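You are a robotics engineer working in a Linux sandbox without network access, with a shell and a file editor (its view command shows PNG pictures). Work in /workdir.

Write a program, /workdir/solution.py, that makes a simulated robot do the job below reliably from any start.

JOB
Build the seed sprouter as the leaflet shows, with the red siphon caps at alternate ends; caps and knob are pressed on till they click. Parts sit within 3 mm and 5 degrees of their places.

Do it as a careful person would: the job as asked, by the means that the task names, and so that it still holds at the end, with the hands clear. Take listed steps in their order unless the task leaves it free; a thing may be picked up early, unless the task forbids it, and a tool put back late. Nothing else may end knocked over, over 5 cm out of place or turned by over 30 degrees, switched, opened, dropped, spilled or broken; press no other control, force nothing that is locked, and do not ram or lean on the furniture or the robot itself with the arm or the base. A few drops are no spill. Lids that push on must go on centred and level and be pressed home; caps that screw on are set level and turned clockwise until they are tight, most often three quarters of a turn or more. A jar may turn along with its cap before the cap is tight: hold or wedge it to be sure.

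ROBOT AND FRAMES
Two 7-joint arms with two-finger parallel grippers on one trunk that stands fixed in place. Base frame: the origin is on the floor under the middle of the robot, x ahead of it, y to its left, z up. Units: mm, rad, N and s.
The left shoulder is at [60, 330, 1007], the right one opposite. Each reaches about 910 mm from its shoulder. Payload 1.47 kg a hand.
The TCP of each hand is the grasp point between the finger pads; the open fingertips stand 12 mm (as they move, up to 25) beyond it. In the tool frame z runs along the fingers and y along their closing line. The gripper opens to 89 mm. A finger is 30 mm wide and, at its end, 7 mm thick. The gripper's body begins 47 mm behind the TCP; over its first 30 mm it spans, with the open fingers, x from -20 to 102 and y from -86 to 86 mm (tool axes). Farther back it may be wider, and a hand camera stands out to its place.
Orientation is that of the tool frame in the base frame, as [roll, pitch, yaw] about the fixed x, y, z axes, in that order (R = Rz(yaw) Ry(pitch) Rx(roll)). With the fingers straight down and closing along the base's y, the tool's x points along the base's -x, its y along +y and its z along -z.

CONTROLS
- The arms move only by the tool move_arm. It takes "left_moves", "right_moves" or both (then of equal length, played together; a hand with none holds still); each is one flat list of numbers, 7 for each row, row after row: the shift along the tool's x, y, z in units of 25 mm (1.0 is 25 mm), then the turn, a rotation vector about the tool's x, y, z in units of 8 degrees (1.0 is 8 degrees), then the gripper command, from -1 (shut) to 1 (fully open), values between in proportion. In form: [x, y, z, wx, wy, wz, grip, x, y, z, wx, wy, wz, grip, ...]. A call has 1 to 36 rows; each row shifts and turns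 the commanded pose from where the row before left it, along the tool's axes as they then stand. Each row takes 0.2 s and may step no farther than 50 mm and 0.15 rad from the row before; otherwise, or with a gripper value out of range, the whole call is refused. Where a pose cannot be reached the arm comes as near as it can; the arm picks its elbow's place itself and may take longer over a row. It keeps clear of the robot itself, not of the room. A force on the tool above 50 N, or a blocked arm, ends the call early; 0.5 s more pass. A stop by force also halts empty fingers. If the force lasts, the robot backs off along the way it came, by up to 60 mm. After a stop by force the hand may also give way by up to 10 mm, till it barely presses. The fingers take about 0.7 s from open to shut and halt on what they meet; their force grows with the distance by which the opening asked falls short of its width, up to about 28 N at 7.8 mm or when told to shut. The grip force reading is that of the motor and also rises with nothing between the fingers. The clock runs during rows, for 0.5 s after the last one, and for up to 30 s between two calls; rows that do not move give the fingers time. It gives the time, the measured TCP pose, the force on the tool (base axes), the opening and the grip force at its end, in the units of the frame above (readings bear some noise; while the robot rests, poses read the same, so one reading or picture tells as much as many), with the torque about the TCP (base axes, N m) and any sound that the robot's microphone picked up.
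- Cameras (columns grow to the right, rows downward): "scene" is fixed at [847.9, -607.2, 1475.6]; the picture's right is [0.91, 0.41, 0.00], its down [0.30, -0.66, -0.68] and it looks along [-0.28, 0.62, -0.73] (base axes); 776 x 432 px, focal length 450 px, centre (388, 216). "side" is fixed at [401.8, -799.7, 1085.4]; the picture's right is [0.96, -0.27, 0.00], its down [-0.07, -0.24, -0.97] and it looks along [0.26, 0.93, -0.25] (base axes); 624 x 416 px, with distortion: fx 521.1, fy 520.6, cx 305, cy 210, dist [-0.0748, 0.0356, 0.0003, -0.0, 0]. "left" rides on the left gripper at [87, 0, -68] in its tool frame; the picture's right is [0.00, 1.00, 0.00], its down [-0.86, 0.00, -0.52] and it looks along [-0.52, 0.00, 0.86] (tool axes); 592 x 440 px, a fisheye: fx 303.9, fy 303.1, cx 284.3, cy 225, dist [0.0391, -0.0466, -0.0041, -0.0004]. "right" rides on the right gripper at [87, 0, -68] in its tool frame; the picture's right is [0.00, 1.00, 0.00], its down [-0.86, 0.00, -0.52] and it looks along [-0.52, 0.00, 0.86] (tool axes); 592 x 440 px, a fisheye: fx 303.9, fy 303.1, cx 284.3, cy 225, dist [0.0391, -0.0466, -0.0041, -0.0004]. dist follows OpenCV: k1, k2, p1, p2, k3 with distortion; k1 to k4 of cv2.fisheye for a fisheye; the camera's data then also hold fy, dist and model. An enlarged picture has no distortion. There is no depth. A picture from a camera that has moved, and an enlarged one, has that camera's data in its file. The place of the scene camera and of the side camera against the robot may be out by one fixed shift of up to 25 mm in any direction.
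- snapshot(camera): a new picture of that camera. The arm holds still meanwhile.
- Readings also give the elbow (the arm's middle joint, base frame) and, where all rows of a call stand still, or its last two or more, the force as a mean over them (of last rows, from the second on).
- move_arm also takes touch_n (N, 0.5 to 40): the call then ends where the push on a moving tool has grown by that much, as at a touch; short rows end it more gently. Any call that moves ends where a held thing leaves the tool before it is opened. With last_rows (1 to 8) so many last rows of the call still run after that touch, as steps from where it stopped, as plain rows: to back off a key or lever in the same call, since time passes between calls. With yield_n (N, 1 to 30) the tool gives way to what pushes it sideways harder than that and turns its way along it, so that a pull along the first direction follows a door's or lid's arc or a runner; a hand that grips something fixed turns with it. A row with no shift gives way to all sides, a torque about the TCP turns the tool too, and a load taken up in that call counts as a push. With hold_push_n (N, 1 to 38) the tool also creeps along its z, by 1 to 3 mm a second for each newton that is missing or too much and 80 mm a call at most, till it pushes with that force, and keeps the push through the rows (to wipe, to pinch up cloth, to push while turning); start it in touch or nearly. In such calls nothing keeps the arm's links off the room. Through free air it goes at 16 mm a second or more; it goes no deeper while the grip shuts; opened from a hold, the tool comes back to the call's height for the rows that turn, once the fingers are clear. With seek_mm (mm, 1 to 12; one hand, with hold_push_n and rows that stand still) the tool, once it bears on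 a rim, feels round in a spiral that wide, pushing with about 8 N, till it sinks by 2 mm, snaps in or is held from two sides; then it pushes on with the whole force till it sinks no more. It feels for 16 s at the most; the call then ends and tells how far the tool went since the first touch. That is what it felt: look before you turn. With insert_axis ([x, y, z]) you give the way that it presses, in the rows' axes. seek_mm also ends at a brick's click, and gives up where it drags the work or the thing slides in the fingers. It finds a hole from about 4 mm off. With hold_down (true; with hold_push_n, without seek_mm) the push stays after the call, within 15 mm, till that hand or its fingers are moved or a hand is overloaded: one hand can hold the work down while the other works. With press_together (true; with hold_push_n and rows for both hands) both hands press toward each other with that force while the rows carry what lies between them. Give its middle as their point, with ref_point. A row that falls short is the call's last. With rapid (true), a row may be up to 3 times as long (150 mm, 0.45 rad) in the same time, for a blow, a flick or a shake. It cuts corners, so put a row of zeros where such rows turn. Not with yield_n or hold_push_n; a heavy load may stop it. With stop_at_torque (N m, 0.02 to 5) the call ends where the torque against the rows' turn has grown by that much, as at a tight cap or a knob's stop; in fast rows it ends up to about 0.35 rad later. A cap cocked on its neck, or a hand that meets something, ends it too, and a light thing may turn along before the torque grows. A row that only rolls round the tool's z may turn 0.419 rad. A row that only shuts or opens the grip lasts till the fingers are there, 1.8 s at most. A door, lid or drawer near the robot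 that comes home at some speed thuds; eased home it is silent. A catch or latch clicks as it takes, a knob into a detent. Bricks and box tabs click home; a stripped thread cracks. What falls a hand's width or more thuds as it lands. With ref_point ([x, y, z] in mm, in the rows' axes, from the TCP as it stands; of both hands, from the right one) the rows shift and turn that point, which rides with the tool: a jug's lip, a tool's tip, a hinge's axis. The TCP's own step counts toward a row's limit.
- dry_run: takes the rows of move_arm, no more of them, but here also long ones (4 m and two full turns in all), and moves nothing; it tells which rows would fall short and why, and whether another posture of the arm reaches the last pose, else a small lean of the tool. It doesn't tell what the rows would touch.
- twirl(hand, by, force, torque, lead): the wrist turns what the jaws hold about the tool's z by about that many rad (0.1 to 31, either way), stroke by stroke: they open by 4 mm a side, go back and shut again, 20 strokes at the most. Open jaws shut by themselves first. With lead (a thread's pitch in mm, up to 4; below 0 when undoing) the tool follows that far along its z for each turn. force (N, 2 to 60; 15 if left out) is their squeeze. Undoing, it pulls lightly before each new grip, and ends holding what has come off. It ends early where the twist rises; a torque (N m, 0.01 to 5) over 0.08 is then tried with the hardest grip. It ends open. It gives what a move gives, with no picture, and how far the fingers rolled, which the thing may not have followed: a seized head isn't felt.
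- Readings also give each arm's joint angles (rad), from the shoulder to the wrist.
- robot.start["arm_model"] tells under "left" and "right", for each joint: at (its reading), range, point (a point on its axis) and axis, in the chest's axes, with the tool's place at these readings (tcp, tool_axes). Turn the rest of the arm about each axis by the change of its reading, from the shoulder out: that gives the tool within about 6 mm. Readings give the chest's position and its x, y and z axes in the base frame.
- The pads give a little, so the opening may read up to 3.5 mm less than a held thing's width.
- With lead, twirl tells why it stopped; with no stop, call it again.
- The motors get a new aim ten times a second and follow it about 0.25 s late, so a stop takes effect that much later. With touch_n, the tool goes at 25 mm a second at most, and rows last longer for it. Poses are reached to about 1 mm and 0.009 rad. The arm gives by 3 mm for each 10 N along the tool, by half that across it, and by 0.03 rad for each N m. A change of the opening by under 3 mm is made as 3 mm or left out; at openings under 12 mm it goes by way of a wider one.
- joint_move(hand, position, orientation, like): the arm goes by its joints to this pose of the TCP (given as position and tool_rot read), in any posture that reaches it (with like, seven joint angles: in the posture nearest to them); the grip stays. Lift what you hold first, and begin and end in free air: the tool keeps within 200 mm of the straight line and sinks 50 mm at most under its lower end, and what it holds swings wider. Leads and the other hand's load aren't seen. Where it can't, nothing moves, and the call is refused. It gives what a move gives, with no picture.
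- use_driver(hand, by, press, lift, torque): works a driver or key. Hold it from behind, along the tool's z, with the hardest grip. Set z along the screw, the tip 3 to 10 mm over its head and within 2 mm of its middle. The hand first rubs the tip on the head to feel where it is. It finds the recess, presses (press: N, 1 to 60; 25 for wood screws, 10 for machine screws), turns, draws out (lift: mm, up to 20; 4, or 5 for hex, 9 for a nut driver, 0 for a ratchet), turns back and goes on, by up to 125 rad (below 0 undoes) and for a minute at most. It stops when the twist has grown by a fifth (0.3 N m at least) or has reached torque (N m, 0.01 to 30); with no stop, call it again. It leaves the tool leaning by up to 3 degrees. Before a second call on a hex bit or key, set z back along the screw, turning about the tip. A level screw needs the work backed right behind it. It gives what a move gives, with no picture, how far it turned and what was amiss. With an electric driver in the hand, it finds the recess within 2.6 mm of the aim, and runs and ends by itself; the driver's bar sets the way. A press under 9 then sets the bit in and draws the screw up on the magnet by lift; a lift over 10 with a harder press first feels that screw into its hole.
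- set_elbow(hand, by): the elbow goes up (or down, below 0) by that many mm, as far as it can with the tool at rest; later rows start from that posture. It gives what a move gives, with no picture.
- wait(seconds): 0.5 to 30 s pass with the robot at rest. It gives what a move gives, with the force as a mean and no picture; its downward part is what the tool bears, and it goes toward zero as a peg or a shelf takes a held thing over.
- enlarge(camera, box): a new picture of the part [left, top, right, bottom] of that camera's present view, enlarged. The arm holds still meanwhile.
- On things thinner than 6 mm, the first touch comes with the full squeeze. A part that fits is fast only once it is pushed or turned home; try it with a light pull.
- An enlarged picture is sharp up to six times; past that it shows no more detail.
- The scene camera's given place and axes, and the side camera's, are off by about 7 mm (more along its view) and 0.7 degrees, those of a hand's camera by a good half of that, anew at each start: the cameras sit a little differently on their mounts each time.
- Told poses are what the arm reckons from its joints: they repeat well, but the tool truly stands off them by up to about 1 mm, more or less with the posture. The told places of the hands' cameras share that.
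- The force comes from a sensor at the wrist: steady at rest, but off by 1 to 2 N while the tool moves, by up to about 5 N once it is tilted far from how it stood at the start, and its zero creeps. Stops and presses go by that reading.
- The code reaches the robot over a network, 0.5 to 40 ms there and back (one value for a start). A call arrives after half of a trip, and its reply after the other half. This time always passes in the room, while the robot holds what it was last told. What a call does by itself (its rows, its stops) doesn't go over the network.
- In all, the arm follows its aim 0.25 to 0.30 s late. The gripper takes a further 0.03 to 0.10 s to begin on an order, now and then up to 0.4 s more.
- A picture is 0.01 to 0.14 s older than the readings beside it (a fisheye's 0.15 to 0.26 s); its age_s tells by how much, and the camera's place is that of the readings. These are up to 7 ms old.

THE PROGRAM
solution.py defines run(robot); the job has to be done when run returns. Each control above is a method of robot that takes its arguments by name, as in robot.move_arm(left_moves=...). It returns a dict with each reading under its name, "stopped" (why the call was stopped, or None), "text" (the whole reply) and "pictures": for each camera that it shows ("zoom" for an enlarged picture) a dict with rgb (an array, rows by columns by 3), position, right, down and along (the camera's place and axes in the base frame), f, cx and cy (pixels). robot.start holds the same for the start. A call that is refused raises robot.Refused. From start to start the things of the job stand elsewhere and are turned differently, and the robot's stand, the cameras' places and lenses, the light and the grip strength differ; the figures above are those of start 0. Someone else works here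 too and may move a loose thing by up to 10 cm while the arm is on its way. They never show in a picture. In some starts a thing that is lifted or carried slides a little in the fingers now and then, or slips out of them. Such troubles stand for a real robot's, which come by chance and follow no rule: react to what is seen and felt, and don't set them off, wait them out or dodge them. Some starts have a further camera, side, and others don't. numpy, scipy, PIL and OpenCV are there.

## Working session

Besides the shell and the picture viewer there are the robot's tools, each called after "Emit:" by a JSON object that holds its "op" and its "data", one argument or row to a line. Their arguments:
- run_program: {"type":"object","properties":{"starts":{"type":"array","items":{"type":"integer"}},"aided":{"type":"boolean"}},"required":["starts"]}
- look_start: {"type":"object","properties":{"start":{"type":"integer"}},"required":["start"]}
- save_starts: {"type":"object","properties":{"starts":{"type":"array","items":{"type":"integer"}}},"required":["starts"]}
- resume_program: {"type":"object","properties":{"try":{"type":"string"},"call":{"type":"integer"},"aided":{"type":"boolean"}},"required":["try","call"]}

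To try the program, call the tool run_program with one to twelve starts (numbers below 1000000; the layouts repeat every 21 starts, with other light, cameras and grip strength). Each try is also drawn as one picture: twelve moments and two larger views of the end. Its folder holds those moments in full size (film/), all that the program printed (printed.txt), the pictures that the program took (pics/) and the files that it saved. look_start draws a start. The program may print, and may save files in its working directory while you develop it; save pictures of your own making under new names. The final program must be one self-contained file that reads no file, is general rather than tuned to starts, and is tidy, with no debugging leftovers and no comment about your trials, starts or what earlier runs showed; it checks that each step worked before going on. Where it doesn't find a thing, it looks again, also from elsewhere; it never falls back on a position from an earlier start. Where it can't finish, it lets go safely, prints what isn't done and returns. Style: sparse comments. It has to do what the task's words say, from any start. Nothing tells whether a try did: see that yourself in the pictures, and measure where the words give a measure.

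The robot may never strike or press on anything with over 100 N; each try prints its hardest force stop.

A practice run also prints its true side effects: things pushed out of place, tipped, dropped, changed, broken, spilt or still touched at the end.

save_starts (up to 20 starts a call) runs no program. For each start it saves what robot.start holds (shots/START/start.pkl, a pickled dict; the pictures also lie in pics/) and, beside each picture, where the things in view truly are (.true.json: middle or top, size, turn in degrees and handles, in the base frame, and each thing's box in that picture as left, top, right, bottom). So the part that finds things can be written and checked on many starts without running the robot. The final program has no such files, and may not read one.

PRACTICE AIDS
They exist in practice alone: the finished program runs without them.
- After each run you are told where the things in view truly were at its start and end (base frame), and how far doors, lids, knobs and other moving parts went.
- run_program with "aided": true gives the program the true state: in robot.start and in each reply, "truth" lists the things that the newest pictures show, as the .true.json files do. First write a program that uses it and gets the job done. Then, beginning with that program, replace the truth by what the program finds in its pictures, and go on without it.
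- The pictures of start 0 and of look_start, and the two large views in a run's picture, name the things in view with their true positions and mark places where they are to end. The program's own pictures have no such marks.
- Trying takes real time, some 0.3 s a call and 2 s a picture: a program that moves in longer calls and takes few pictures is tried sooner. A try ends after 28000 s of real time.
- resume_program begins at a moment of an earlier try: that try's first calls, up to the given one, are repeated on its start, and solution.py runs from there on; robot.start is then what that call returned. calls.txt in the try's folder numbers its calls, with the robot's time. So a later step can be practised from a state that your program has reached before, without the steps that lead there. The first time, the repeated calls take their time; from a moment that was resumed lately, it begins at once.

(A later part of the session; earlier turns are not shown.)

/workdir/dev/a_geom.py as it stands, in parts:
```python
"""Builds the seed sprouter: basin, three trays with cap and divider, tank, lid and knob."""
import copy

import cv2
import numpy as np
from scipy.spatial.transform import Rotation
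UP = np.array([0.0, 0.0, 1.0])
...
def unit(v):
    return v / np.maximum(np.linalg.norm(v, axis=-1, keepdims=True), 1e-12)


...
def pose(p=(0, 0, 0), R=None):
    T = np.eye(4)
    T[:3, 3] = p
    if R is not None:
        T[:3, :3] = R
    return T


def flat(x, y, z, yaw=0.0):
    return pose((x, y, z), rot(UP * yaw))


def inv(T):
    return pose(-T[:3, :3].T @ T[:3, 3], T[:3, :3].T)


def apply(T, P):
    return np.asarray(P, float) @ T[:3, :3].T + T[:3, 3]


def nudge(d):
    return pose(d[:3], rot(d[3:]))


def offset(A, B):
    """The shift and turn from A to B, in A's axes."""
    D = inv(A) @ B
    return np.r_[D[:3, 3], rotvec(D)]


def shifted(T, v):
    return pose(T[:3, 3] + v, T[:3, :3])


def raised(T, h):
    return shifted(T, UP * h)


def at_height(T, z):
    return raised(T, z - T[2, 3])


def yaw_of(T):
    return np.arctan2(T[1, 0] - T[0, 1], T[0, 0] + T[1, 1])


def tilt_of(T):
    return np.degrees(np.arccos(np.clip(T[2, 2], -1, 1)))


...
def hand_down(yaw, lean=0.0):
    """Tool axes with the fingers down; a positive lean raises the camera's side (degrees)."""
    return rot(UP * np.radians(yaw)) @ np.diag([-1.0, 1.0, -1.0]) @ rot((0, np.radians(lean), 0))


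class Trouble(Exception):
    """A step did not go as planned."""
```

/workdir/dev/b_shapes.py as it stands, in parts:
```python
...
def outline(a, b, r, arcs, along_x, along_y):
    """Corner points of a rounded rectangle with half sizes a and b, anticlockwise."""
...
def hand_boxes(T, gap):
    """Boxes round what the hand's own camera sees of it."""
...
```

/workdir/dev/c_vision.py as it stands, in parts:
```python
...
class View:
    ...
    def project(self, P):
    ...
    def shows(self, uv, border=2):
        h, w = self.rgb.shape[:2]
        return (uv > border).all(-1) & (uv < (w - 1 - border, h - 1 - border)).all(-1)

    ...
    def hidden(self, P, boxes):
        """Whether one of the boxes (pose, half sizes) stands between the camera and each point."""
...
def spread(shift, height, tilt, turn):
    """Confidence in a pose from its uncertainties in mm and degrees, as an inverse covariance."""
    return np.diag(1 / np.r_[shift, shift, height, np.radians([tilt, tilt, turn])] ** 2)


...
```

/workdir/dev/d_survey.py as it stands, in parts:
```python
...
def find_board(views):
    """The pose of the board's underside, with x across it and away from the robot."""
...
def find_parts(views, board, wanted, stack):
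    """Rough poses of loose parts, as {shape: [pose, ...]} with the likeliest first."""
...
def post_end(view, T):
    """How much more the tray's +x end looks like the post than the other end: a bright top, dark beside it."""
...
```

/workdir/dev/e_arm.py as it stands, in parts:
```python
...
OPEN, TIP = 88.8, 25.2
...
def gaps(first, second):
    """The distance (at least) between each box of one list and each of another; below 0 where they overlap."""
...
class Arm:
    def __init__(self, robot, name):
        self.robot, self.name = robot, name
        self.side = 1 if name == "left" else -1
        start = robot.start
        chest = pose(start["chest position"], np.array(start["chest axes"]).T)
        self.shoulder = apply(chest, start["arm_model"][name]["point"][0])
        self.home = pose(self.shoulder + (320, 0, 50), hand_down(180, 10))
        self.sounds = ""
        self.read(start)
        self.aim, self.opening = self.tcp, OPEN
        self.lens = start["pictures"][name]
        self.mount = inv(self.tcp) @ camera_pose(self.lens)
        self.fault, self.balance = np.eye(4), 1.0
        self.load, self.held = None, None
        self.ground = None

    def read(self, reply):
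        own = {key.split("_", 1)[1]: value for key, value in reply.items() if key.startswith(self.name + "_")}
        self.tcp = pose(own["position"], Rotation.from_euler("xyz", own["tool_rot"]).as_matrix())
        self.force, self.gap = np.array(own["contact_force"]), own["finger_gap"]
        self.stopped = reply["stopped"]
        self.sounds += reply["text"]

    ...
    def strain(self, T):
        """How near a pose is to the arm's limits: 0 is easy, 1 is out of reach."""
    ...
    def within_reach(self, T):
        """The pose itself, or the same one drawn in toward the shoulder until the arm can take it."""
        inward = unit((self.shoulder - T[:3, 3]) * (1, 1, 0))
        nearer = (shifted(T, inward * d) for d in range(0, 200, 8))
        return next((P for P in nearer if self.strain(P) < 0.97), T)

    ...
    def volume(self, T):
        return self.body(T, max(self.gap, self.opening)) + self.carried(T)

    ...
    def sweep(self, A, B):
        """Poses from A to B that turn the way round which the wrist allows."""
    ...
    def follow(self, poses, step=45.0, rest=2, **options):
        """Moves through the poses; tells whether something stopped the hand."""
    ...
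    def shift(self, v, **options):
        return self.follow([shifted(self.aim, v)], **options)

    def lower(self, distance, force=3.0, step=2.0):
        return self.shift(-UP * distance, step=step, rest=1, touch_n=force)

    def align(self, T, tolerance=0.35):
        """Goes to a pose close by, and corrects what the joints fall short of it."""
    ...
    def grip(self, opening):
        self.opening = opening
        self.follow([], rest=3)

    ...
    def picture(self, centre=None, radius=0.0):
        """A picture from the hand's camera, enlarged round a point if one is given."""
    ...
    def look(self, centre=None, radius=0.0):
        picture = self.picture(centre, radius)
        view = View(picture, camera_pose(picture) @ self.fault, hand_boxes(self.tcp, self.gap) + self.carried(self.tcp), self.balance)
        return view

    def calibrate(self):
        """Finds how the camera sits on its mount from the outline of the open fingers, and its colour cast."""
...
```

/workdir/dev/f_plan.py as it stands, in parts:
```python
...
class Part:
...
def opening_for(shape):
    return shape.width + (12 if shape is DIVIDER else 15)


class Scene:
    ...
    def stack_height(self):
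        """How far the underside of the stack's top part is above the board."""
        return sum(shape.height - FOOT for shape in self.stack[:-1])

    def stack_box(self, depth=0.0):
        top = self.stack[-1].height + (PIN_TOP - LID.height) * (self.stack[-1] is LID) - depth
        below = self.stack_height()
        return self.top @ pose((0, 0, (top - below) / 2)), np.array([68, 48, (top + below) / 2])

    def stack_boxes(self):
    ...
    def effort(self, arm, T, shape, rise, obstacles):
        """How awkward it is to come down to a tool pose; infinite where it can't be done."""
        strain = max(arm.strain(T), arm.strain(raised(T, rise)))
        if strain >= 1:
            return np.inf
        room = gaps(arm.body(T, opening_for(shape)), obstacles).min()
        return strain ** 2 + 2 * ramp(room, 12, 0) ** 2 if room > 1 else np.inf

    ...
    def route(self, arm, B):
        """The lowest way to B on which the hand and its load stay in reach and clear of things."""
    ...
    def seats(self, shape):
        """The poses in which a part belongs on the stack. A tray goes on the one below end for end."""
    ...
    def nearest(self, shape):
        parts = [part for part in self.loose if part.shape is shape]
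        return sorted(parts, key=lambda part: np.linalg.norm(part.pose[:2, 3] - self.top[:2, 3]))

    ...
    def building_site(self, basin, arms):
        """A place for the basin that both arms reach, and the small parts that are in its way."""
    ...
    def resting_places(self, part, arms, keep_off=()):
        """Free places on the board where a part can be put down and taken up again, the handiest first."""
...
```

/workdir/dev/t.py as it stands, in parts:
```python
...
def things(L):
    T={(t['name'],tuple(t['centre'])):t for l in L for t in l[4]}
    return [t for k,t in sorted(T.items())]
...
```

```bash
cd /workdir; cat > dev/g_job.py <<'E'


# The job.

OVERLOOKS = ((-110, -340), (-10, -220), (-110, -80), (-110, 80), (0, 200), (-110, 340), (0, 450))
LOOSE_FIT = {BASIN: 0.4, TRAY: 0.4, TANK: 0.4, LID: 0.35, DIVIDER: 0.3, CAP: 0.35, KNOB: 0.25}


class Job:
    def __init__(self, robot):
        self.robot = robot
        self.arms = [Arm(robot, "right"), Arm(robot, "left")]
        self.scene = Scene()
        self.done = []

    # Moving.

    def go(self, arm, T):
        way = self.scene.route(arm, T) if self.scene.board is not None else arm.sweep(arm.aim, T)
        if arm.follow(way):
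            raise Trouble(f"the {arm.name} hand was stopped on its way")

    def travel(self, arm, T):
        for other in self.arms:
            if other is not arm and np.linalg.norm(other.aim[:3, 3] - other.home[:3, 3]) > 20:
                self.go(other, other.home)
        self.go(arm, T)

    def clear_pose(self, arm, T):
        """The pose nearest above T in which the hand is in reach and well clear of things."""
        for rise in range(0, 250, 10):
            P = arm.within_reach(raised(T, rise))
            if arm.strain(P) < 1 and gaps(arm.volume(P), self.scene.obstacles(arm.load)).min() > 10:
                return P
        raise Trouble("there is no place to look from")

    # Looking.

    def overlook(self, x, y):
        arm = self.arms[int(y > 40)]
        R = hand_down(180, 31)
        arm.opening = OPEN
        self.travel(arm, arm.within_reach(pose((x, y, 1130) - R @ arm.mount[:3, 3], R)))
        if not arm.calibrated:
            arm.calibrated = arm.calibrate()
        return arm.look()

    def survey(self):
        scene, views = self.scene, []
        if scene.board is None:
            views = [self.overlook(600, 300), self.overlook(600, -200)]
            scene.board = find_board(views)
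        for x, y in OVERLOOKS:
            x, y, _ = apply(scene.board, (x, y, 0))
            if all(np.linalg.norm(view.eye[:2] - (x, y)) > 60 for view in views):
                views.append(self.overlook(x, y))
        wanted = Counter([BASIN, *ORDER]) - Counter(self.done)
        found = find_parts(views, scene.board, wanted, scene.stack_box() if scene.stack else None)
        scene.loose = [Part(shape, T) for shape, poses in found.items() for T in poses[:wanted[shape]]]
        note("survey", scene.board[:3, 3], {s.name: [T[:3, 3].round() for T in v] for s, v in found.items()})  #dbg
        if not scene.holders:
            scene.holders = [(at_height(T, scene.ground + 4), np.array([9.0, 45, 4])) for T in found[DIVIDER][:3]]

    def ground(self, arm):
        """The board's height as this arm knows it, and how uncertain that is."""
        return (self.scene.ground, 2.5) if arm.ground is None else (arm.ground, 0.4)

    def refit(self, arm, part, view):
        """Measures a loose part in a close picture."""
        shape, (ground, doubt) = part.shape, self.ground(arm)
        boxes = [p.shape.box(p.pose) for p in self.scene.loose if p is not part] + self.scene.stack_boxes()
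        guess = part.pose
        if shape in CONTAINERS and tilt_of(guess) > 5:
            trust = spread(8, 5, 4, 5)
        elif abs(guess[2, 3] - ground) > 8:
            guess, trust = flat(*guess[:3, 3], yaw_of(guess)), spread(8, 3, 0.5, 5)
        else:
            guess, trust = flat(*guess[:2, 3], ground, yaw_of(guess)), spread(8, doubt, 1, 0.5 if shape.round else 5)
        fit = Fit([view], shape, guess, trust, (12, 8, 5, 3, 1.5, 1.2), boxes)
        note("refit", shape.name, fit.score, fit.count, fit.pose[:3, 3], offset(part.pose, fit.pose) * DEG, view=view, fit=fit, shape=shape)  #dbg
        if fit.score < LOOSE_FIT[shape]:
            raise Trouble(f"the {shape.name} is not where it was seen")
        part.pose = fit.pose
        if not part.turn_known:
            sign = post_end(view, part.pose)
            note("post", sign)  #dbg
            part.turn_known = abs(sign) > 0.12
            if sign < 0:
                part.pose = part.pose @ flat(0, 0, 0, np.pi)

    def inspect(self, arm, part, T):
        """Looks at a loose part from close by, with the hand turned as in T."""
        shape = part.shape
        top = apply(part.pose, UP * shape.height)
        distance = 60 if shape.round else 85 if shape is DIVIDER else 125
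        arm.opening = opening_for(shape) if shape.round else 60 if shape is DIVIDER else OPEN
        self.travel(arm, self.clear_pose(arm, pose(top - T[:3, :3] @ (0 if shape.round else 12, 0, distance), T[:3, :3])))
        self.refit(arm, part, arm.look(apply(part.pose, shape.middle), np.hypot(*shape.half[:2]) + 18))

    def measure_stack(self, arm, view, boxes=()):
        scene, (ground, doubt) = self.scene, self.ground(arm)
        guess = flat(*scene.top[:2, 3], ground + scene.stack_height(), yaw_of(scene.top))
        fit = Fit([view], scene.stack[-1], guess, spread(5, doubt + 0.3, 0.3, 3), (8, 5, 3, 1.5, 1.2), boxes)
        note("stack", scene.stack[-1].name, fit.score, fit.count, fit.pose[:3, 3], offset(scene.top, fit.pose) * DEG, view=view, fit=fit, shape=scene.stack[-1])  #dbg
        if fit.score < 0.3:
            raise Trouble("the sprouter is not where it was")
        scene.top = flat(*fit.pose[:3, 3], yaw_of(fit.pose))

    def measure_load(self, arm, view):
        """Measures how the held part sits between the pads."""
        shape = arm.load.shape
        if abs(arm.gap - shape.width + 1.5) > 3:
            raise Trouble(f"the {shape.name} slipped out of the fingers")
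        R, p = arm.held[:3, :3], arm.held[:3, 3] - (0, 0, TIP - 7)
        carry = np.block([[R, np.cross(p, R.T).T], [0 * R, R]])
        doubt = np.diag(1 / np.r_[1.5, 0.4, 0.7, np.radians([0.7, 2.5, 0.7])] ** 2)
        view = copy.copy(view)
        view.hand = hand_boxes(arm.tcp, shape.width - 1)
        fit = Fit([view], shape, arm.tcp @ arm.held, carry.T @ doubt @ carry, (5, 3, 1.5, 1.0))
        held = inv(arm.tcp) @ fit.pose
        note("load", shape.name, fit.score, fit.count, arm.gap, offset(np.eye(4), pose((0, 0, 7 - TIP)) @ held @ inv(arm.held) @ pose((0, 0, TIP - 7))) * DEG, view=view, fit=fit, shape=shape)  #dbg
        arm.held = held

    # Handling.

    def take(self, part, targets):
        """Picks a part up in a grasp that can also set it on one of the targets; gives the arm."""
        scene, shape = self.scene, part.shape
        looked = None
        for attempt in range(4):
            plan = scene.plan(part, targets, self.arms)[1]
            if not plan:
                raise Trouble(f"no grasp serves for the {shape.name}")
            arm, G, P, _ = plan
            if looked is arm and part.turn_known and (shape in CONTAINERS or np.linalg.norm(offset(arm.tcp, P @ G)[3:]) < 0.4):
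                break
            self.inspect(arm, part, P @ G)
            looked = arm
        G = inv(part.pose) @ P @ G
        note("take", shape.name, arm.name, 180 - tilt_of(G), (part.pose @ G)[:3, 3])  #dbg
        arm.opening = opening_for(shape)
        rise = 30
        self.travel(arm, raised(part.pose @ G, rise))
        view = arm.look() if shape in (*CONTAINERS, LID) else arm.look(apply(part.pose, shape.middle), shape.half[1] + 14)
        self.refit(arm, part, view)
        T = part.pose @ G
        arm.align(raised(T, rise))
        if shape.round or shape is LID:
            depth = shape.grips[0][2] - (LID.height if shape is LID else 0)
            arm.lower(rise - 5, 6, 5)
            if arm.stopped or not arm.lower(depth + 11, 3, 1.5):
                raise Trouble(f"the fingers did not come down beside the {shape.name}")
            felt = arm.tcp[2, 3] + depth - T[2, 3]
            note("felt", felt, part.pose[2, 3] + felt, arm.force)  #dbg
            if abs(part.pose[2, 3] - scene.ground) < 6:
                arm.ground = part.pose[2, 3] + felt
            part.pose = raised(part.pose, felt)
            self.refit(arm, part, view)
            T = part.pose @ G
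            arm.align(T, 0.6)
        elif arm.lower(rise, 6, 5):
            raise Trouble(f"the fingers did not come down beside the {shape.name}")
        arm.grip(0)
        note("gripped", arm.gap, arm.force, offset(T, arm.tcp) * DEG)  #dbg
        if abs(arm.gap - shape.width + 1.5) > 3:
            raise Trouble(f"the fingers missed the {shape.name}")
        miss = offset(arm.tcp, T)
        arm.load, arm.held = part, nudge(miss * (1, 0, 1, 0, 1, 0)) @ inv(G)
        arm.shift(UP * (30 if shape.round else 40), step=10)
        self.measure_load(arm, self.load_view(arm))  #dbg
        return arm

    def load_view(self, arm):
        shape = arm.load.shape
        if shape in (*CONTAINERS, LID):
            return arm.look()
        return arm.look(apply(arm.tcp @ arm.held, shape.middle), shape.half[1] + 12)

    def placing(self, arm, targets):
        """The handiest of the poses that the held part may take."""
        shape = arm.load.shape
        obstacles = self.scene.obstacles(arm.load)
        poses = [T @ S for T in targets for S in shape.turns]
        costs = [self.scene.effort(arm, T @ inv(arm.held), shape, 45, obstacles) for T in poses]
        if min(costs) == np.inf:
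            raise Trouble(f"the {shape.name} can't be set down as it is held")
        return poses[np.argmin(costs)]

    def let_go(self, arm, rise):
        shape = arm.load.shape
        arm.load = None
        arm.grip(opening_for(shape))
        arm.shift(UP * rise, step=10)

    def put_down(self, arm, targets):
        """Sets the held part on the board."""
        part = arm.load
        Q = self.placing(arm, targets)
        self.travel(arm, raised(Q @ inv(arm.held), 25))
        self.measure_load(arm, self.load_view(arm))
        arm.align(raised(Q @ inv(arm.held), 8), 1.0)
        arm.lower(16)
        part.pose = arm.tcp @ arm.held
        note("put", part.pose[:3, 3], arm.force)  #dbg
        self.let_go(arm, 35)

    def look_at_stack(self, arm, near):
        """Goes to a place near a pose from which the stack's top shows past the load, and measures it."""
        scene = self.scene
        rim = apply(scene.top, np.c_[outline(68, 48, 0, 0, 8, 6), np.full(28, scene.stack[-1].height)])
        best = -1, None
        for x, y, z in itertools.product((0, -40, -80, 40), (0, -60, 60, -120, 120), (0, 40)):
            T = raised(shifted(near, unit(near[:3, :2].T * (1, 1, 0)).T @ (x, y)), z)
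            if arm.strain(T) < 0.97 and gaps(arm.volume(T), scene.obstacles(arm.load)).min() > 8:
                view = arm.view(arm.lens, T)
                seen = view.shows(view.project(rim), 25) & ~view.hidden(rim, view.hand)
                best = max(best, (seen.mean() - np.linalg.norm((x, y, z)) / 500, T), key=lambda option: option[0])
        self.travel(arm, near if best[1] is None else best[1])
        view = arm.look(apply(scene.top, UP * scene.stack[-1].height), 92)
        self.measure_stack(arm, view)
        return view

    def fit_on(self, arm):
        """Sets the held part in its place on the stack."""
        scene, part = self.scene, arm.load
        shape = part.shape
        hover = {CAP: 45, DIVIDER: 48, KNOB: 28}.get(shape, 30)
        Q = self.placing(arm, scene.seats(shape))
        seat = inv(scene.top) @ Q
        self.look_at_stack(arm, raised(Q @ inv(arm.held), hover))
        self.measure_load(arm, self.load_view(arm))
        T = scene.top @ seat @ inv(arm.held)
        self.travel(arm, raised(T, hover))
        entry = {CAP: 14, DIVIDER: 34, KNOB: 15}.get(shape, 10)
        arm.align(raised(T, hover))
        if arm.lower(hover - entry, 5, 5):
            raise Trouble(f"the {shape.name} met something on its way down")
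        arm.align(raised(T, entry))
        arm.sounds = ""
        arm.lower(entry + 5, 4, 1.5)
        note("touch", shape.name, arm.tcp[:3, 3] - T[:3, 3], arm.force)  #dbg
        if shape.round:
            arm.lower(14, 30, 1.0)
            note("press", shape.name, arm.tcp[:3, 3] - T[:3, 3], arm.force, arm.sounds[-900:])  #dbg
        self.let_go(arm, hover)
        scene.loose.remove(part)
        self.done.append(shape)
        if shape in (TRAY, TANK, LID):
            scene.top = scene.top @ seat
            scene.stack.append(shape)
        self.look_at_stack(arm, raised(arm.aim, 20))

    def build(self):
        scene = self.scene
        self.survey()
        basin = next(part for part in scene.loose if part.shape is BASIN)
        site, in_way = scene.building_site(basin, self.arms)
        for part in in_way:
            places = scene.resting_places(part, self.arms, [BASIN.box(site)])
            self.put_down(self.take(part, places), places)
        self.put_down(self.take(basin, [site]), [site])
        scene.loose.remove(basin)
        scene.stack, scene.top = [BASIN], flat(*basin.pose[:3, 3], yaw_of(basin.pose))
        self.done.append(BASIN)
        for shape in ORDER:
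            self.fit_on(self.take(scene.nearest(shape)[0], scene.seats(shape)))


def run(robot):
    job = Job(robot)
    try:
        job.build()
    except Trouble as trouble:
        print("Not done:", trouble)
    for arm in job.arms:
        job.go(arm, arm.home)
E
python3 - <<'E'
p='/workdir/dev/a_geom.py'; s=open(p).read()
s=s.replace('import copy\n','import copy\nimport itertools\nfrom collections import Counter\n')
open(p,'w').write(s)
p='/workdir/dev/e_arm.py'; s=open(p).read()
s=s.replace("self.fault, self.balance = np.eye(4), 1.0","self.fault, self.balance, self.calibrated = np.eye(4), 1.0, False")
open(p,'w').write(s)
E
cat > dev/tracer.py <<'E'


# ---- development tracer ----
import pickle as _pickle, time as _time, traceback as _tb
DEG = np.array([1, 1, 1, 57.3, 57.3, 57.3])
_LOG = {"calls": [], "notes": [], "fits": []}


def _fmt(a):
    if isinstance(a, np.ndarray):
        return "[" + " ".join("%.1f" % x for x in a.ravel()) + "]"
    if isinstance(a, (float, np.floating)):
        return "%.2f" % a
    if isinstance(a, dict):
        return "{" + ", ".join("%s: %s" % (k, _fmt(v)) for k, v in a.items()) + "}"
    if isinstance(a, (list, tuple)):
        return "(" + " ".join(map(_fmt, a)) + ")"
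    return str(a)


def note(*a, view=None, fit=None, shape=None):
    line = "%d " % len(_LOG["calls"]) + " ".join(map(_fmt, a))
    if view is not None:
        line += " <%d>" % len(_LOG["fits"])
        _LOG["fits"].append(dict(call=view.picture.get("_call"), camera=view.camera, hand=view.hand, pose=fit.pose,
                                 shape=shape.name, line=line, edges=fit.edges, support=fit.support))
    _LOG["notes"].append(line)


class _Spy:
    def __init__(self, robot):
        self._robot, self.start, self.Refused = robot, robot.start, robot.Refused
        _LOG["start"] = robot.start

    def __getattr__(self, name):
        def call(**kw):
            try:
                reply = getattr(self._robot, name)(**kw)
            except self.Refused as e:
                _LOG["calls"].append((name, kw, {"refused": str(e)}))
                note("REFUSED", str(e))
                raise
            kept = dict(reply)
            kept["pictures"] = {k: {**p, "rgb": cv2.imencode(".png", p["rgb"])[1]} for k, p in (reply.get("pictures") or {}).items()}
            for p in (reply.get("pictures") or {}).values():
                p["_call"] = len(_LOG["calls"])
            _LOG["calls"].append((name, kw, kept))
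            return reply
        return call


_run = run


def run(robot):
    t0 = _time.process_time()
    try:
        _run(_Spy(robot))
    except Exception:
        note("CRASH", _tb.format_exc())
        print(_tb.format_exc()[-600:])
    print("calls", len(_LOG["calls"]), "pictures", sum(c[0] in ("snapshot", "enlarge") for c in _LOG["calls"]),
          "cpu %.0f" % (_time.process_time() - t0))
    open("notes.txt", "w").write("\n".join(_LOG["notes"]) + "\n")
    _pickle.dump(_LOG, open("log.pkl", "wb"))
E
cat > dev/build.sh <<'E'
#!/bin/bash
# build.sh [final]
cd /workdir
if [ "$1" = final ]; then cat dev/[a-h]_*.py | grep -v '#dbg$' > solution.py; else cat dev/[a-h]_*.py dev/tracer.py > solution.py; fi
python3 -m py_compile solution.py && wc solution.py
E
chmod +x dev/build.sh; dev/build.sh
```

```text
 1231  7489 57610 solution.py
```

Emit:
{"op": "run_program", "data": {
  "starts": [1,2],
  "aided": true
}}

```text
start 1: the program ran to its end; ended at 62 s after 31 calls; force stops 0; side effects: none; picture: runs/007_start1/film.png
truly, at the start (base frame, mm): drip basin middle [729.0, 70.0, 776.0], turned -90.0 degrees; seed tray middle [740.0, 238.0, 775.0], turned -90.0 degrees; divider middle [734.0, -200.0, 768.0], turned -90.0 degrees; seed tray middle [582.0, 208.0, 775.0], turned -172.0 degrees; divider middle [734.0, -245.0, 768.0], turned -90.0 degrees; seed tray middle [778.0, 415.0, 775.0], turned -79.0 degrees; divider middle [734.0, -290.0, 768.0], turned -90.0 degrees; water tank middle [583.0, 379.0, 775.0], turned -169.0 degrees; sprouter lid middle [717.0, -83.0, 765.0], turned -165.0 degrees; siphon cap middle [576.0, -72.0, 764.0], turned 83.0 degrees; siphon cap middle [579.0, -128.0, 764.0], turned 98.0 degrees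; siphon cap middle [557.0, -204.0, 764.0], turned -93.0 degrees; lid knob middle [635.0, -255.0, 767.0], turned 87.0 degrees; sprouter board middle [674.0, 70.0, 752.0], turned -90.0 degrees
truly, at the end (base frame, mm): drip basin middle [632.0, 77.0, 776.0], turned -91.0 degrees; seed tray middle [740.0, 238.0, 775.0], turned -90.0 degrees; divider middle [734.0, -200.0, 768.0], turned -90.0 degrees; seed tray middle [582.0, 208.0, 775.0], turned -172.0 degrees; divider middle [734.0, -245.0, 768.0], turned -90.0 degrees; seed tray middle [778.0, 415.0, 775.0], turned -79.0 degrees; divider middle [734.0, -290.0, 768.0], turned -90.0 degrees; water tank middle [583.0, 379.0, 775.0], turned -169.0 degrees; sprouter lid middle [717.0, -83.0, 765.0], turned -165.0 degrees; siphon cap middle [576.0, -72.0, 764.0], turned 83.0 degrees; siphon cap middle [579.0, -128.0, 764.0], turned 98.0 degrees; siphon cap middle [557.0, -204.0, 764.0], turned -93.0 degrees; lid knob middle [635.0, -255.0, 767.0], turned 87.0 degrees; door lever middle [389.0, 722.0, 1021.0], turned to -0.0 degrees (shut 0.0, open 40.0)
truly, parts that move: door lever turns from 0 (shut) to 40 (open) degrees: -0 at the start, -0 to -0 on the way, -0 at the end
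Not done: the drip basin is not where it was seen
calls 31 pictures 15 cpu 15

start 2: the program ran to its end; ended at 599 s after 400 calls; force stops 0; side effects: none; picture: runs/007_start2/film.png
truly, at the start (base frame, mm): drip basin middle [695.0, 117.0, 776.0], turned -27.0 degrees; seed tray middle [740.0, 288.0, 775.0], turned -90.0 degrees; divider middle [734.0, -150.0, 768.0], turned -90.0 degrees; seed tray middle [610.0, 288.0, 775.0], turned -90.0 degrees; divider middle [734.0, -195.0, 768.0], turned -90.0 degrees; seed tray middle [835.0, 488.0, 773.0], turned -136.0 degrees; divider middle [734.0, -240.0, 768.0], turned -90.0 degrees; water tank middle [562.0, 460.0, 775.0], turned 99.0 degrees; sprouter lid middle [734.0, -48.0, 765.0], turned -90.0 degrees; siphon cap middle [646.0, -57.0, 764.0], turned 14.0 degrees; siphon cap middle [550.0, -79.0, 764.0], turned -37.0 degrees; siphon cap middle [636.0, -105.0, 764.0], turned 11.0 degrees; lid knob middle [760.0, -287.0, 767.0], turned -174.0 degrees; checked napkin middle [720.0, -392.0, 761.0], its own corners [[727.0, -347.0, 741.0], [617.0, -370.0, 742.0], [745.0, -400.0, 780.0], [809.0, -446.0, 741.0]], 27% lying open
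truly, at the end (base frame, mm): drip basin middle [580.0, 69.0, 776.0], turned -90.0 degrees; seed tray middle [582.0, 68.0, 843.0], turned 90.0 degrees; divider middle [582.0, 68.0, 809.0], turned -90.0 degrees; seed tray middle [581.0, 68.0, 810.0], turned -90.0 degrees; divider middle [582.0, 68.0, 842.0], turned -90.0 degrees; seed tray middle [582.0, 68.0, 876.0], turned -90.0 degrees; divider middle [582.0, 69.0, 875.0], turned -90.0 degrees; water tank middle [582.0, 68.0, 909.0], turned 90.0 degrees; sprouter lid middle [582.0, 68.0, 931.0], turned -90.0 degrees; siphon cap middle [581.0, 24.0, 806.0], turned 113.0 degrees; siphon cap middle [582.0, 112.0, 838.0], turned -53.0 degrees; siphon cap middle [583.0, 25.0, 872.0], turned 70.0 degrees; lid knob middle [583.0, 68.0, 943.0], turned -144.0 degrees; door lever middle [389.0, 772.0, 1021.0], turned to -0.0 degrees (shut 0.0, open 40.0)
truly, parts that move: door lever turns from 0 (shut) to 40 (open) degrees: -0 at the start, -0 to -0 on the way, -0 at the end
calls 400 pictures 89 cpu 22
```

```bash
cd /workdir; grep -v ' move ' runs/007_start2/notes.txt | cut -c1-900 | head -150; tail -12 runs/007_start1/notes.txt
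```

```text
3 fingers left 0.82 [0.5 -4.1 0.2 -0.1 -0.0 0.0]
8 fingers right 0.83 [-2.6 1.9 -5.3 -0.1 -0.1 -0.1]
23 survey [672.9 119.1 737.6] {drip basin: ([694.0 116.0 756.0]), seed tray: ([739.0 287.0 755.0] [610.0 288.0 755.0] [831.0 488.0 753.0]), water tank: ([562.0 460.0 756.0]), lid: ([733.0 -49.0 757.0]), divider: ([733.0 -243.0 756.0] [733.0 -153.0 756.0] [732.0 -196.0 757.0]), siphon cap: ([549.0 -80.0 756.0] [645.0 -58.0 756.0] [635.0 -106.0 756.0] [650.0 -332.0 759.0] [709.0 -344.0 769.0]), knob: ([758.0 -287.0 758.0])}
25 refit drip basin 0.73 157 [694.6 116.7 756.0] [-0.2 -0.7 0.4 -0.2 0.1 0.1] <0>
25 take drip basin left 0.00 [673.3 75.4 803.2]
27 refit drip basin 0.55 143 [695.3 116.8 756.5] [-0.7 -0.5 0.5 0.2 -0.1 -0.0] <1>
33 gripped 2.70 [-0.1 0.1 0.0] [-0.1 0.2 -0.1 -0.1 0.0 -0.0]
35 load drip basin 0.57 103 2.70 [0.0 -0.2 0.5 -0.3 -0.0 0.2] <2>
37 load drip basin 0.60 101 2.70 [-0.1 0.4 0.1 -0.0 0.0 0.0] <3>
39 put [578.9 68.7 756.2] [0.1 -0.1 0.0]
43 refit seed tray 0.70 160 [609.6 287.6 755.8] [-0.4 -0.0 0.4 -0.0 0.7 -0.2] <4>
43 post -0.63
43 take seed tray left 0.00 [609.8 354.1 802.0]
45 refit seed tray 0.55 155 [610.0 287.7 756.4] [-0.1 0.4 0.6 0.1 -0.1 0.0] <5>
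51 gripped 2.70 [-0.3 -0.1 0.1] [-0.5 -0.2 0.4 -0.2 -0.2 0.0]
53 load seed tray 0.59 119 2.70 [0.6 -0.1 0.3 0.4 0.1 0.3] <6>
55 stack drip basin 0.73 120 [578.8 68.5 755.9] [-0.2 0.1 -0.3 -0.1 -0.0 0.1] <7>
56 load seed tray 0.64 120 2.70 [-0.3 -0.3 -0.3 -0.1 -0.2 -0.1] <8>
67 touch seed tray [0.5 0.3 0.2] [-0.3 0.6 0.7]
71 stack seed tray 0.55 154 [578.0 67.3 789.4] [1.2 -0.7 -1.5 0.1 -0.1 -0.1] <9>
74 refit divider 0.57 57 [731.8 -152.0 752.5] [1.9 1.2 -3.4 -1.0 -4.4 0.2] <10>
74 take divider right 8.00 [728.0 -150.5 790.0]
76 refit divider 0.60 57 [733.5 -149.4 754.2] [2.5 -1.8 1.8 0.5 -2.3 -0.2] <11>
79 gripped 2.70 [0.1 -0.2 0.5] [0.1 -0.1 0.3 0.2 -0.2 0.1]
81 load divider 0.48 36 2.70 [-0.9 -0.2 -0.2 0.1 -0.2 -0.1] <12>
83 stack seed tray 0.62 148 [578.1 68.1 790.4] [-0.8 0.1 1.0 -0.1 -0.2 0.4] <13>
84 load divider 0.50 31 2.70 [-0.1 0.2 -0.1 -0.1 -0.1 0.0] <14>
89 touch divider [0.7 -0.2 -2.5] [0.1 0.1 0.6]
93 stack seed tray 0.62 138 [578.3 68.0 790.1] [0.1 0.1 -0.3 -0.1 -0.0 -0.2] <15>
95 refit siphon cap 0.63 33 [645.1 -56.5 756.7] [-0.1 1.2 1.1 -0.0 0.4 0.0] <16>
97 refit siphon cap 0.64 33 [645.5 -57.1 756.5] [0.4 -0.6 -0.2 -0.4 0.1 -0.0] <17>
97 take siphon cap right 0.00 [645.7 -56.9 784.7]
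99 refit siphon cap 0.60 33 [645.5 -56.7 756.4] [-0.0 0.3 -0.1 0.3 -0.3 0.0] <18>
105 felt -0.88 755.50 [0.1 0.2 0.7]
105 refit siphon cap 0.58 33 [645.1 -56.6 755.8] [-0.4 0.1 0.3 0.0 -0.1 0.0] <19>
107 gripped 15.90 [0.2 0.4 0.0] [-0.0 0.3 0.3 -0.1 0.3 0.0]
109 load siphon cap 0.19 32 15.90 [0.1 0.2 -0.0 -0.1 -0.1 -0.0] <20>
111 stack seed tray 0.57 139 [579.4 67.9 790.6] [0.1 1.1 0.4 -0.0 0.1 0.1] <21>
112 load siphon cap 0.16 32 15.90 [-1.0 -0.0 -0.3 -0.0 -0.0 0.0] <22>
119 touch siphon cap [-0.4 0.4 8.1] [0.1 0.1 0.4]
120 press siphon cap [0.2 0.3 -1.2] [-1.2 -0.2 6.6] n the tool changed by as much as was asked; the commanded pose now lies on the row's line, as far along as the tool gott: 182.5
left_position: [380.8, 330.1, 1057.3]
left_tool_rot: [-3.142, -0.171, -0.002]
left_contact_force: [0.0, 0.0, -0.6]
left_moment: [-0.01, -0.02, 0.0]
left_finger_gap: 18.0
left_grasp_force: 0.0
left_joint angles: [0.565, -0.768, -0.398, 2.412, -0.326, 1.299, 0.311]
left_elbow: [-71.1, 438.0, 1251.1]
right_position: [579.5, 25.0, 824.4]
right_tool_rot: [3.14, -0.005, 1.574]
right_contact_force: [-1.2, -0.2, 6.6]
right_moment: [-0.07, 0.08, 0.0]
right_finger_gap: 15.6
right_grasp_force: 27.5
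right_joint angles: [0.639, 0.686, -0.052, 1.487, 0.045, 0.965, -1.004]
right_elbow: [243.1, -197.0, 1200.0]
right joints allow a turn about the tool's z of: [4.538, -2.443]
chest position: [0.0, 0.2, 1007.1]
chest axes: [[1.0, 0.0, 0.0002], [0.0, 1.0, 0.0], [-0.0002, 0.0, 1.0]]
124 stack seed tray 0.58 165 [579.7 69.1 790.8] [-1.1 0.3 0.2 -0.2 0.2 0.3] <23>
127 refit seed tray 0.70 155 [740.4 287.6 756.7] [0.1 -1.2 1.3 -1.3 0.2 0.1] <24>
127 post -0.64
127 take seed tray left 0.00 [693.8 317.7 802.7]
129 refit seed tray 0.70 126 [740.1 288.0 756.0] [-0.5 -0.3 -0.7 0.1 0.2 0.1] <25>
135 gripped 2.70 [-0.1 0.3 0.1] [0.1 -0.5 0.4 -0.2 0.2 0.0]
137 load seed tray 0.61 85 2.70 [-0.1 -0.2 -0.6 0.0 0.1 0.0] <26>
139 stack seed tray 0.64 168 [579.7 67.9 790.8] [1.1 -0.0 -0.0 -0.1 -0.2 -0.9] <27>
140 load seed tray 0.67 85 2.70 [-0.2 0.0 0.2 0.4 -0.4 0.2] <28>
151 touch seed tray [0.2 -0.1 0.4] [-0.3 0.8 0.3]
155 stack seed tray 0.55 169 [578.2 67.6 823.6] [-0.4 1.5 -0.1 0.0 0.1 0.5] <29>
158 refit divider 0.51 57 [733.7 -194.0 755.4] [1.9 -1.3 -1.2 -0.1 -1.3 0.4] <30>
158 take divider right 8.00 [730.5 -194.1 793.0]
160 refit divider 0.65 57 [732.7 -194.4 755.6] [-0.4 1.0 0.1 -0.8 -1.5 -0.0] <31>
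166 gripped 2.70 [0.1 0.4 -0.1] [0.1 0.0 0.2 0.0 0.1 0.3]
168 load divider 0.62 29 2.70 [0.2 -0.3 0.0 -0.3 -2.4 -0.1] <32>
170 stack seed tray 0.62 148 [578.5 67.1 823.5] [-0.5 -0.3 -0.1 0.1 0.1 0.2] <33>
171 load divider 0.42 43 2.70 [0.0 0.8 0.0 -0.6 -0.7 -0.2] <34>
178 touch divider [-0.2 0.2 0.6] [-0.1 0.4 0.6]
182 stack seed tray 0.65 138 [579.0 67.3 823.1] [0.2 -0.5 -0.4 0.0 0.0 -0.2] <35>
185 refit siphon cap 0.74 33 [549.9 -79.7 756.6] [0.7 -0.0 0.7 0.3 0.1 -0.0] <36>
185 take siphon cap left 0.00 [550.0 -79.7 784.8]
187 refit siphon cap 0.57 33 [549.9 -79.7 756.4] [0.0 0.0 -0.2 -0.3 -0.4 -0.0] <37>
193 felt -0.47 755.90 [0.0 -0.1 0.5]
193 refit siphon cap 0.56 33 [549.9 -79.5 756.1] [-0.1 0.2 0.2 -0.0 0.0 -0.0] <38>
195 gripped 15.90 [-0.3 0.0 -0.1] [-0.1 -0.4 0.2 -0.2 0.3 0.0]
197 load siphon cap 0.22 29 15.90 [-0.3 -0.0 -0.2 0.1 0.2 -0.0] <39>
199 stack seed tray 0.65 136 [579.4 67.7 824.0] [0.4 -0.4 0.9 0.0 0.1 -0.1] <40>
200 load siphon cap 0.23 30 15.90 [-0.0 0.3 -0.0 -0.1 -0.2 0.0] <41>
208 touch siphon cap [0.7 0.1 -0.0] [-0.3 0.1 0.2]
209 press siphon cap [1.8 -0.4 -2.9] [-7.1 2.9 18.5] nged by as much as was asked; the commanded pose now lies on the row's line, as far along as the tool gott: 321.3
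left_position: [581.6, 111.2, 856.2]
left_tool_rot: [-3.136, -0.012, -1.574]
left_contact_force: [-7.1, 2.9, 18.5]
left_moment: [0.05, 0.14, -0.01]
left_finger_gap: 15.9
left_grasp_force: 27.7
left_joint angles: [0.873, 0.494, -0.553, 1.794, 0.326, 0.935, -1.395]
left_elbow: [195.9, 211.1, 1244.0]
right_position: [380.0, -330.2, 1056.8]
right_tool_rot: [-3.14, -0.179, 0.002]
right_contact_force: [0.0, 0.6, -0.6]
right_moment: [-0.11, 0.01, -0.02]
right_finger_gap: 14.7
right_grasp_force: 0.0
right_joint angles: [0.564, -0.777, -0.398, 2.421, -0.33, 1.29, 0.312]
right_elbow: [-73.0, -438.1, 1250.1]
left joints allow a turn about the tool's z of: [1.92, -4.887]
chest position: [-0.4, 0.2, 1007.1]
chest axes: [[1.0, 0.0, 0.0005], [0.0, 1.0, 0.0], [-0.0005, 0.0, 1.0]]
heard: snap
213 stack seed tray 0.52 159 [580.1 67.2 823.1] [-0.5 -0.7 -0.9 -0.2 0.1 0.2] <42>
215 refit seed tray 0.75 138 [831.8 488.0 753.8] [0.0 -0.1 1.3 -0.6 -1.1 0.3] <43>
215 post -0.61
215 take seed tray left 24.00 [781.2 493.9 814.6]
217 refit seed tray 0.55 151 [831.8 488.7 753.8] [-0.5 -0.6 0.1 0.0 -0.2 -0.0] <44>
223 gripped 2.70 [0.0 0.7 -0.3] [0.6 -0.2 0.4 0.2 -0.1 -0.1]
225 load seed tray 0.58 88 2.70 [0.4 -0.2 -0.4 -0.4 0.2 0.1] <45>
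227 stack seed tray 0.65 129 [580.7 67.9 823.3] [0.6 -0.6 0.2 0.1 0.1 -0.1] <46>
228 load seed tray 0.59 84 2.70 [-0.1 0.7 0.2 -0.2 -0.1 -0.1] <47>
237 touch seed tray [0.5 -0.2 0.6] [-0.3 0.9 0.5]
241 stack seed tray 0.67 160 [581.0 68.1 856.8] [-0.3 0.3 0.4 -0.1 -0.1 -0.1] <48>
244 refit divider 0.37 57 [733.9 -239.6 755.4] [3.1 -1.1 -0.1 -0.3 -4.0 0.1] <49>
244 take divider right 0.00 [733.6 -239.5 791.1]
246 refit divider 0.52 57 [733.8 -239.0 755.5] [0.6 0.0 0.1 0.3 -0.6 -0.2] <50>
252 gripped 2.70 [0.4 0.2 -0.1] [-0.6 0.2 -0.1 -0.3 0.1 0.3]
254 load divider 0.49 31 2.70 [0.4 0.1 0.0 0.2 -0.1 -0.2] <51>
256 stack seed tray 0.59 148 [580.7 67.9 856.7] [0.3 -0.3 -0.1 -0.0 -0.1 0.2] <52>
257 load divider 0.41 46 2.70 [-0.1 0.2 -0.1 -0.0 -0.1 -0.2] <53>
268 touch divider [0.8 -0.3 -1.3] [0.4 0.5 0.5]
272 stack seed tray 0.69 160 [580.7 67.5 856.5] [0.4 0.0 -0.2 -0.1 -0.2 -0.1] <54>
274 refit siphon cap 0.60 34 [635.2 -105.1 755.8] [-0.1 0.7 0.1 0.0 0.2 -0.0] <55>
274 take siphon cap right 0.00 [635.3 -105.1 784.0]
276 refit siphon cap 0.62 34 [635.3 -104.9 755.8] [0.1 0.2 -0.0 0.0 -0.1 -0.0] <56>
282 felt -0.50 755.30 [0.0 0.8 0.9]
282 refit siphon cap 0.62 34 [635.2 -105.0 755.7] [-0.1 -0.1 0.4 0.0 -0.0 -0.0] <57>
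284 gripped 15.60 [0.5 0.6 0.0] [0.5 0.1 0.1 0.1 0.4 0.0]
286 load siphon cap 0.43 32 15.60 [0.5 0.1 -0.4 -0.5 0.0 -0.0] <58>
288 stack seed tray 0.53 139 [581.5 67.8 856.7] [-0.3 0.8 0.2 -0.0 0.2 -0.0] <59>
289 load siphon cap 0.20 32 15.60 [-0.3 0.2 -0.5 -0.1 0.1 -0.0] <60>
300 touch siphon cap [-0.4 0.5 8.5] [0.5 0.4 -0.2]
301 press siphon cap [0.2 0.9 0.3] [-1.4 -0.4 8.1] n the tool changed by as much as was asked; the commanded pose now lies on the row's line, as far along as the tool gott: 457.1
left_position: [379.7, 330.9, 1055.9]
left_tool_rot: [3.14, -0.178, -0.001]
left_contact_force: [-0.1, 0.0, -0.9]
left_moment: [-0.01, -0.05, 0.0]
left_finger_gap: 18.0
left_grasp_force: 0.0
left_joint angles: [0.86, -0.89, -0.572, 2.403, -0.518, 1.388, 0.496]
left_elbow: [-49.0, 500.0, 1226.0]
18 move left [526.3 148.6 1026.9] [0.1 -0.1 0.1 -0.3 -0.0 0.1] [0.9 -0.2 -0.1] 88.80 None {}
20 move left [636.3 268.6 1026.9] [0.3 -0.5 -0.3 0.1 0.1 -0.1] [0.9 -0.2 -0.3] 88.80 None {}
22 move left [526.3 408.6 1026.9] [-0.0 0.0 0.1 0.0 0.1 -0.2] [0.9 -0.2 -0.2] 88.80 None {}
24 move left [636.4 518.6 1026.9] [0.1 -0.2 0.1 0.0 -0.0 -0.0] [0.8 -0.3 -0.1] 88.80 None {}
25 survey [675.7 68.6 739.2] {drip basin: ([730.0 69.0 757.0]), seed tray: ([741.0 238.0 756.0] [779.0 415.0 756.0] [583.0 208.0 756.0]), water tank: ([584.0 379.0 756.0]), lid: ([719.0 -84.0 758.0]), divider: ([735.0 -200.0 757.0] [735.0 -292.0 758.0] [735.0 -246.0 758.0]), siphon cap: ([578.0 -73.0 757.0] [581.0 -129.0 757.0] [559.0 -205.0 757.0] [651.0 -381.0 763.0]), knob: ([637.0 -256.0 758.0])}
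26 move left [708.2 90.5 921.5] [-0.5 -0.1 -0.1 0.0 -0.0 -0.0] [0.1 0.3 0.0] 88.80 None {}
27 refit drip basin 0.69 138 [729.6 69.9 756.7] [0.6 0.9 0.2 -0.1 -0.1 0.2] <0>
27 take drip basin left 0.00 [683.1 70.0 803.9]
28 move left [683.1 70.0 833.9] [-0.2 0.1 -0.3 -0.2 0.1 0.1] [0.1 0.2 -0.1] 17.60 None {}
29 refit drip basin 0.19 121 [717.2 75.2 755.6] [5.3 12.3 -1.1 0.1 -0.3 0.3] <1>
30 move right [379.9 -330.0 1056.9] [-0.2 0.1 -0.6 -0.1 0.1 0.2] [-0.7 -0.5 -0.2] 88.80 None {}
31 move left [380.1 330.0 1056.9] [-0.1 -0.6 -0.3 -0.1 0.2 -0.1] [0.6 0.1 -0.1] 17.60 None {}
```

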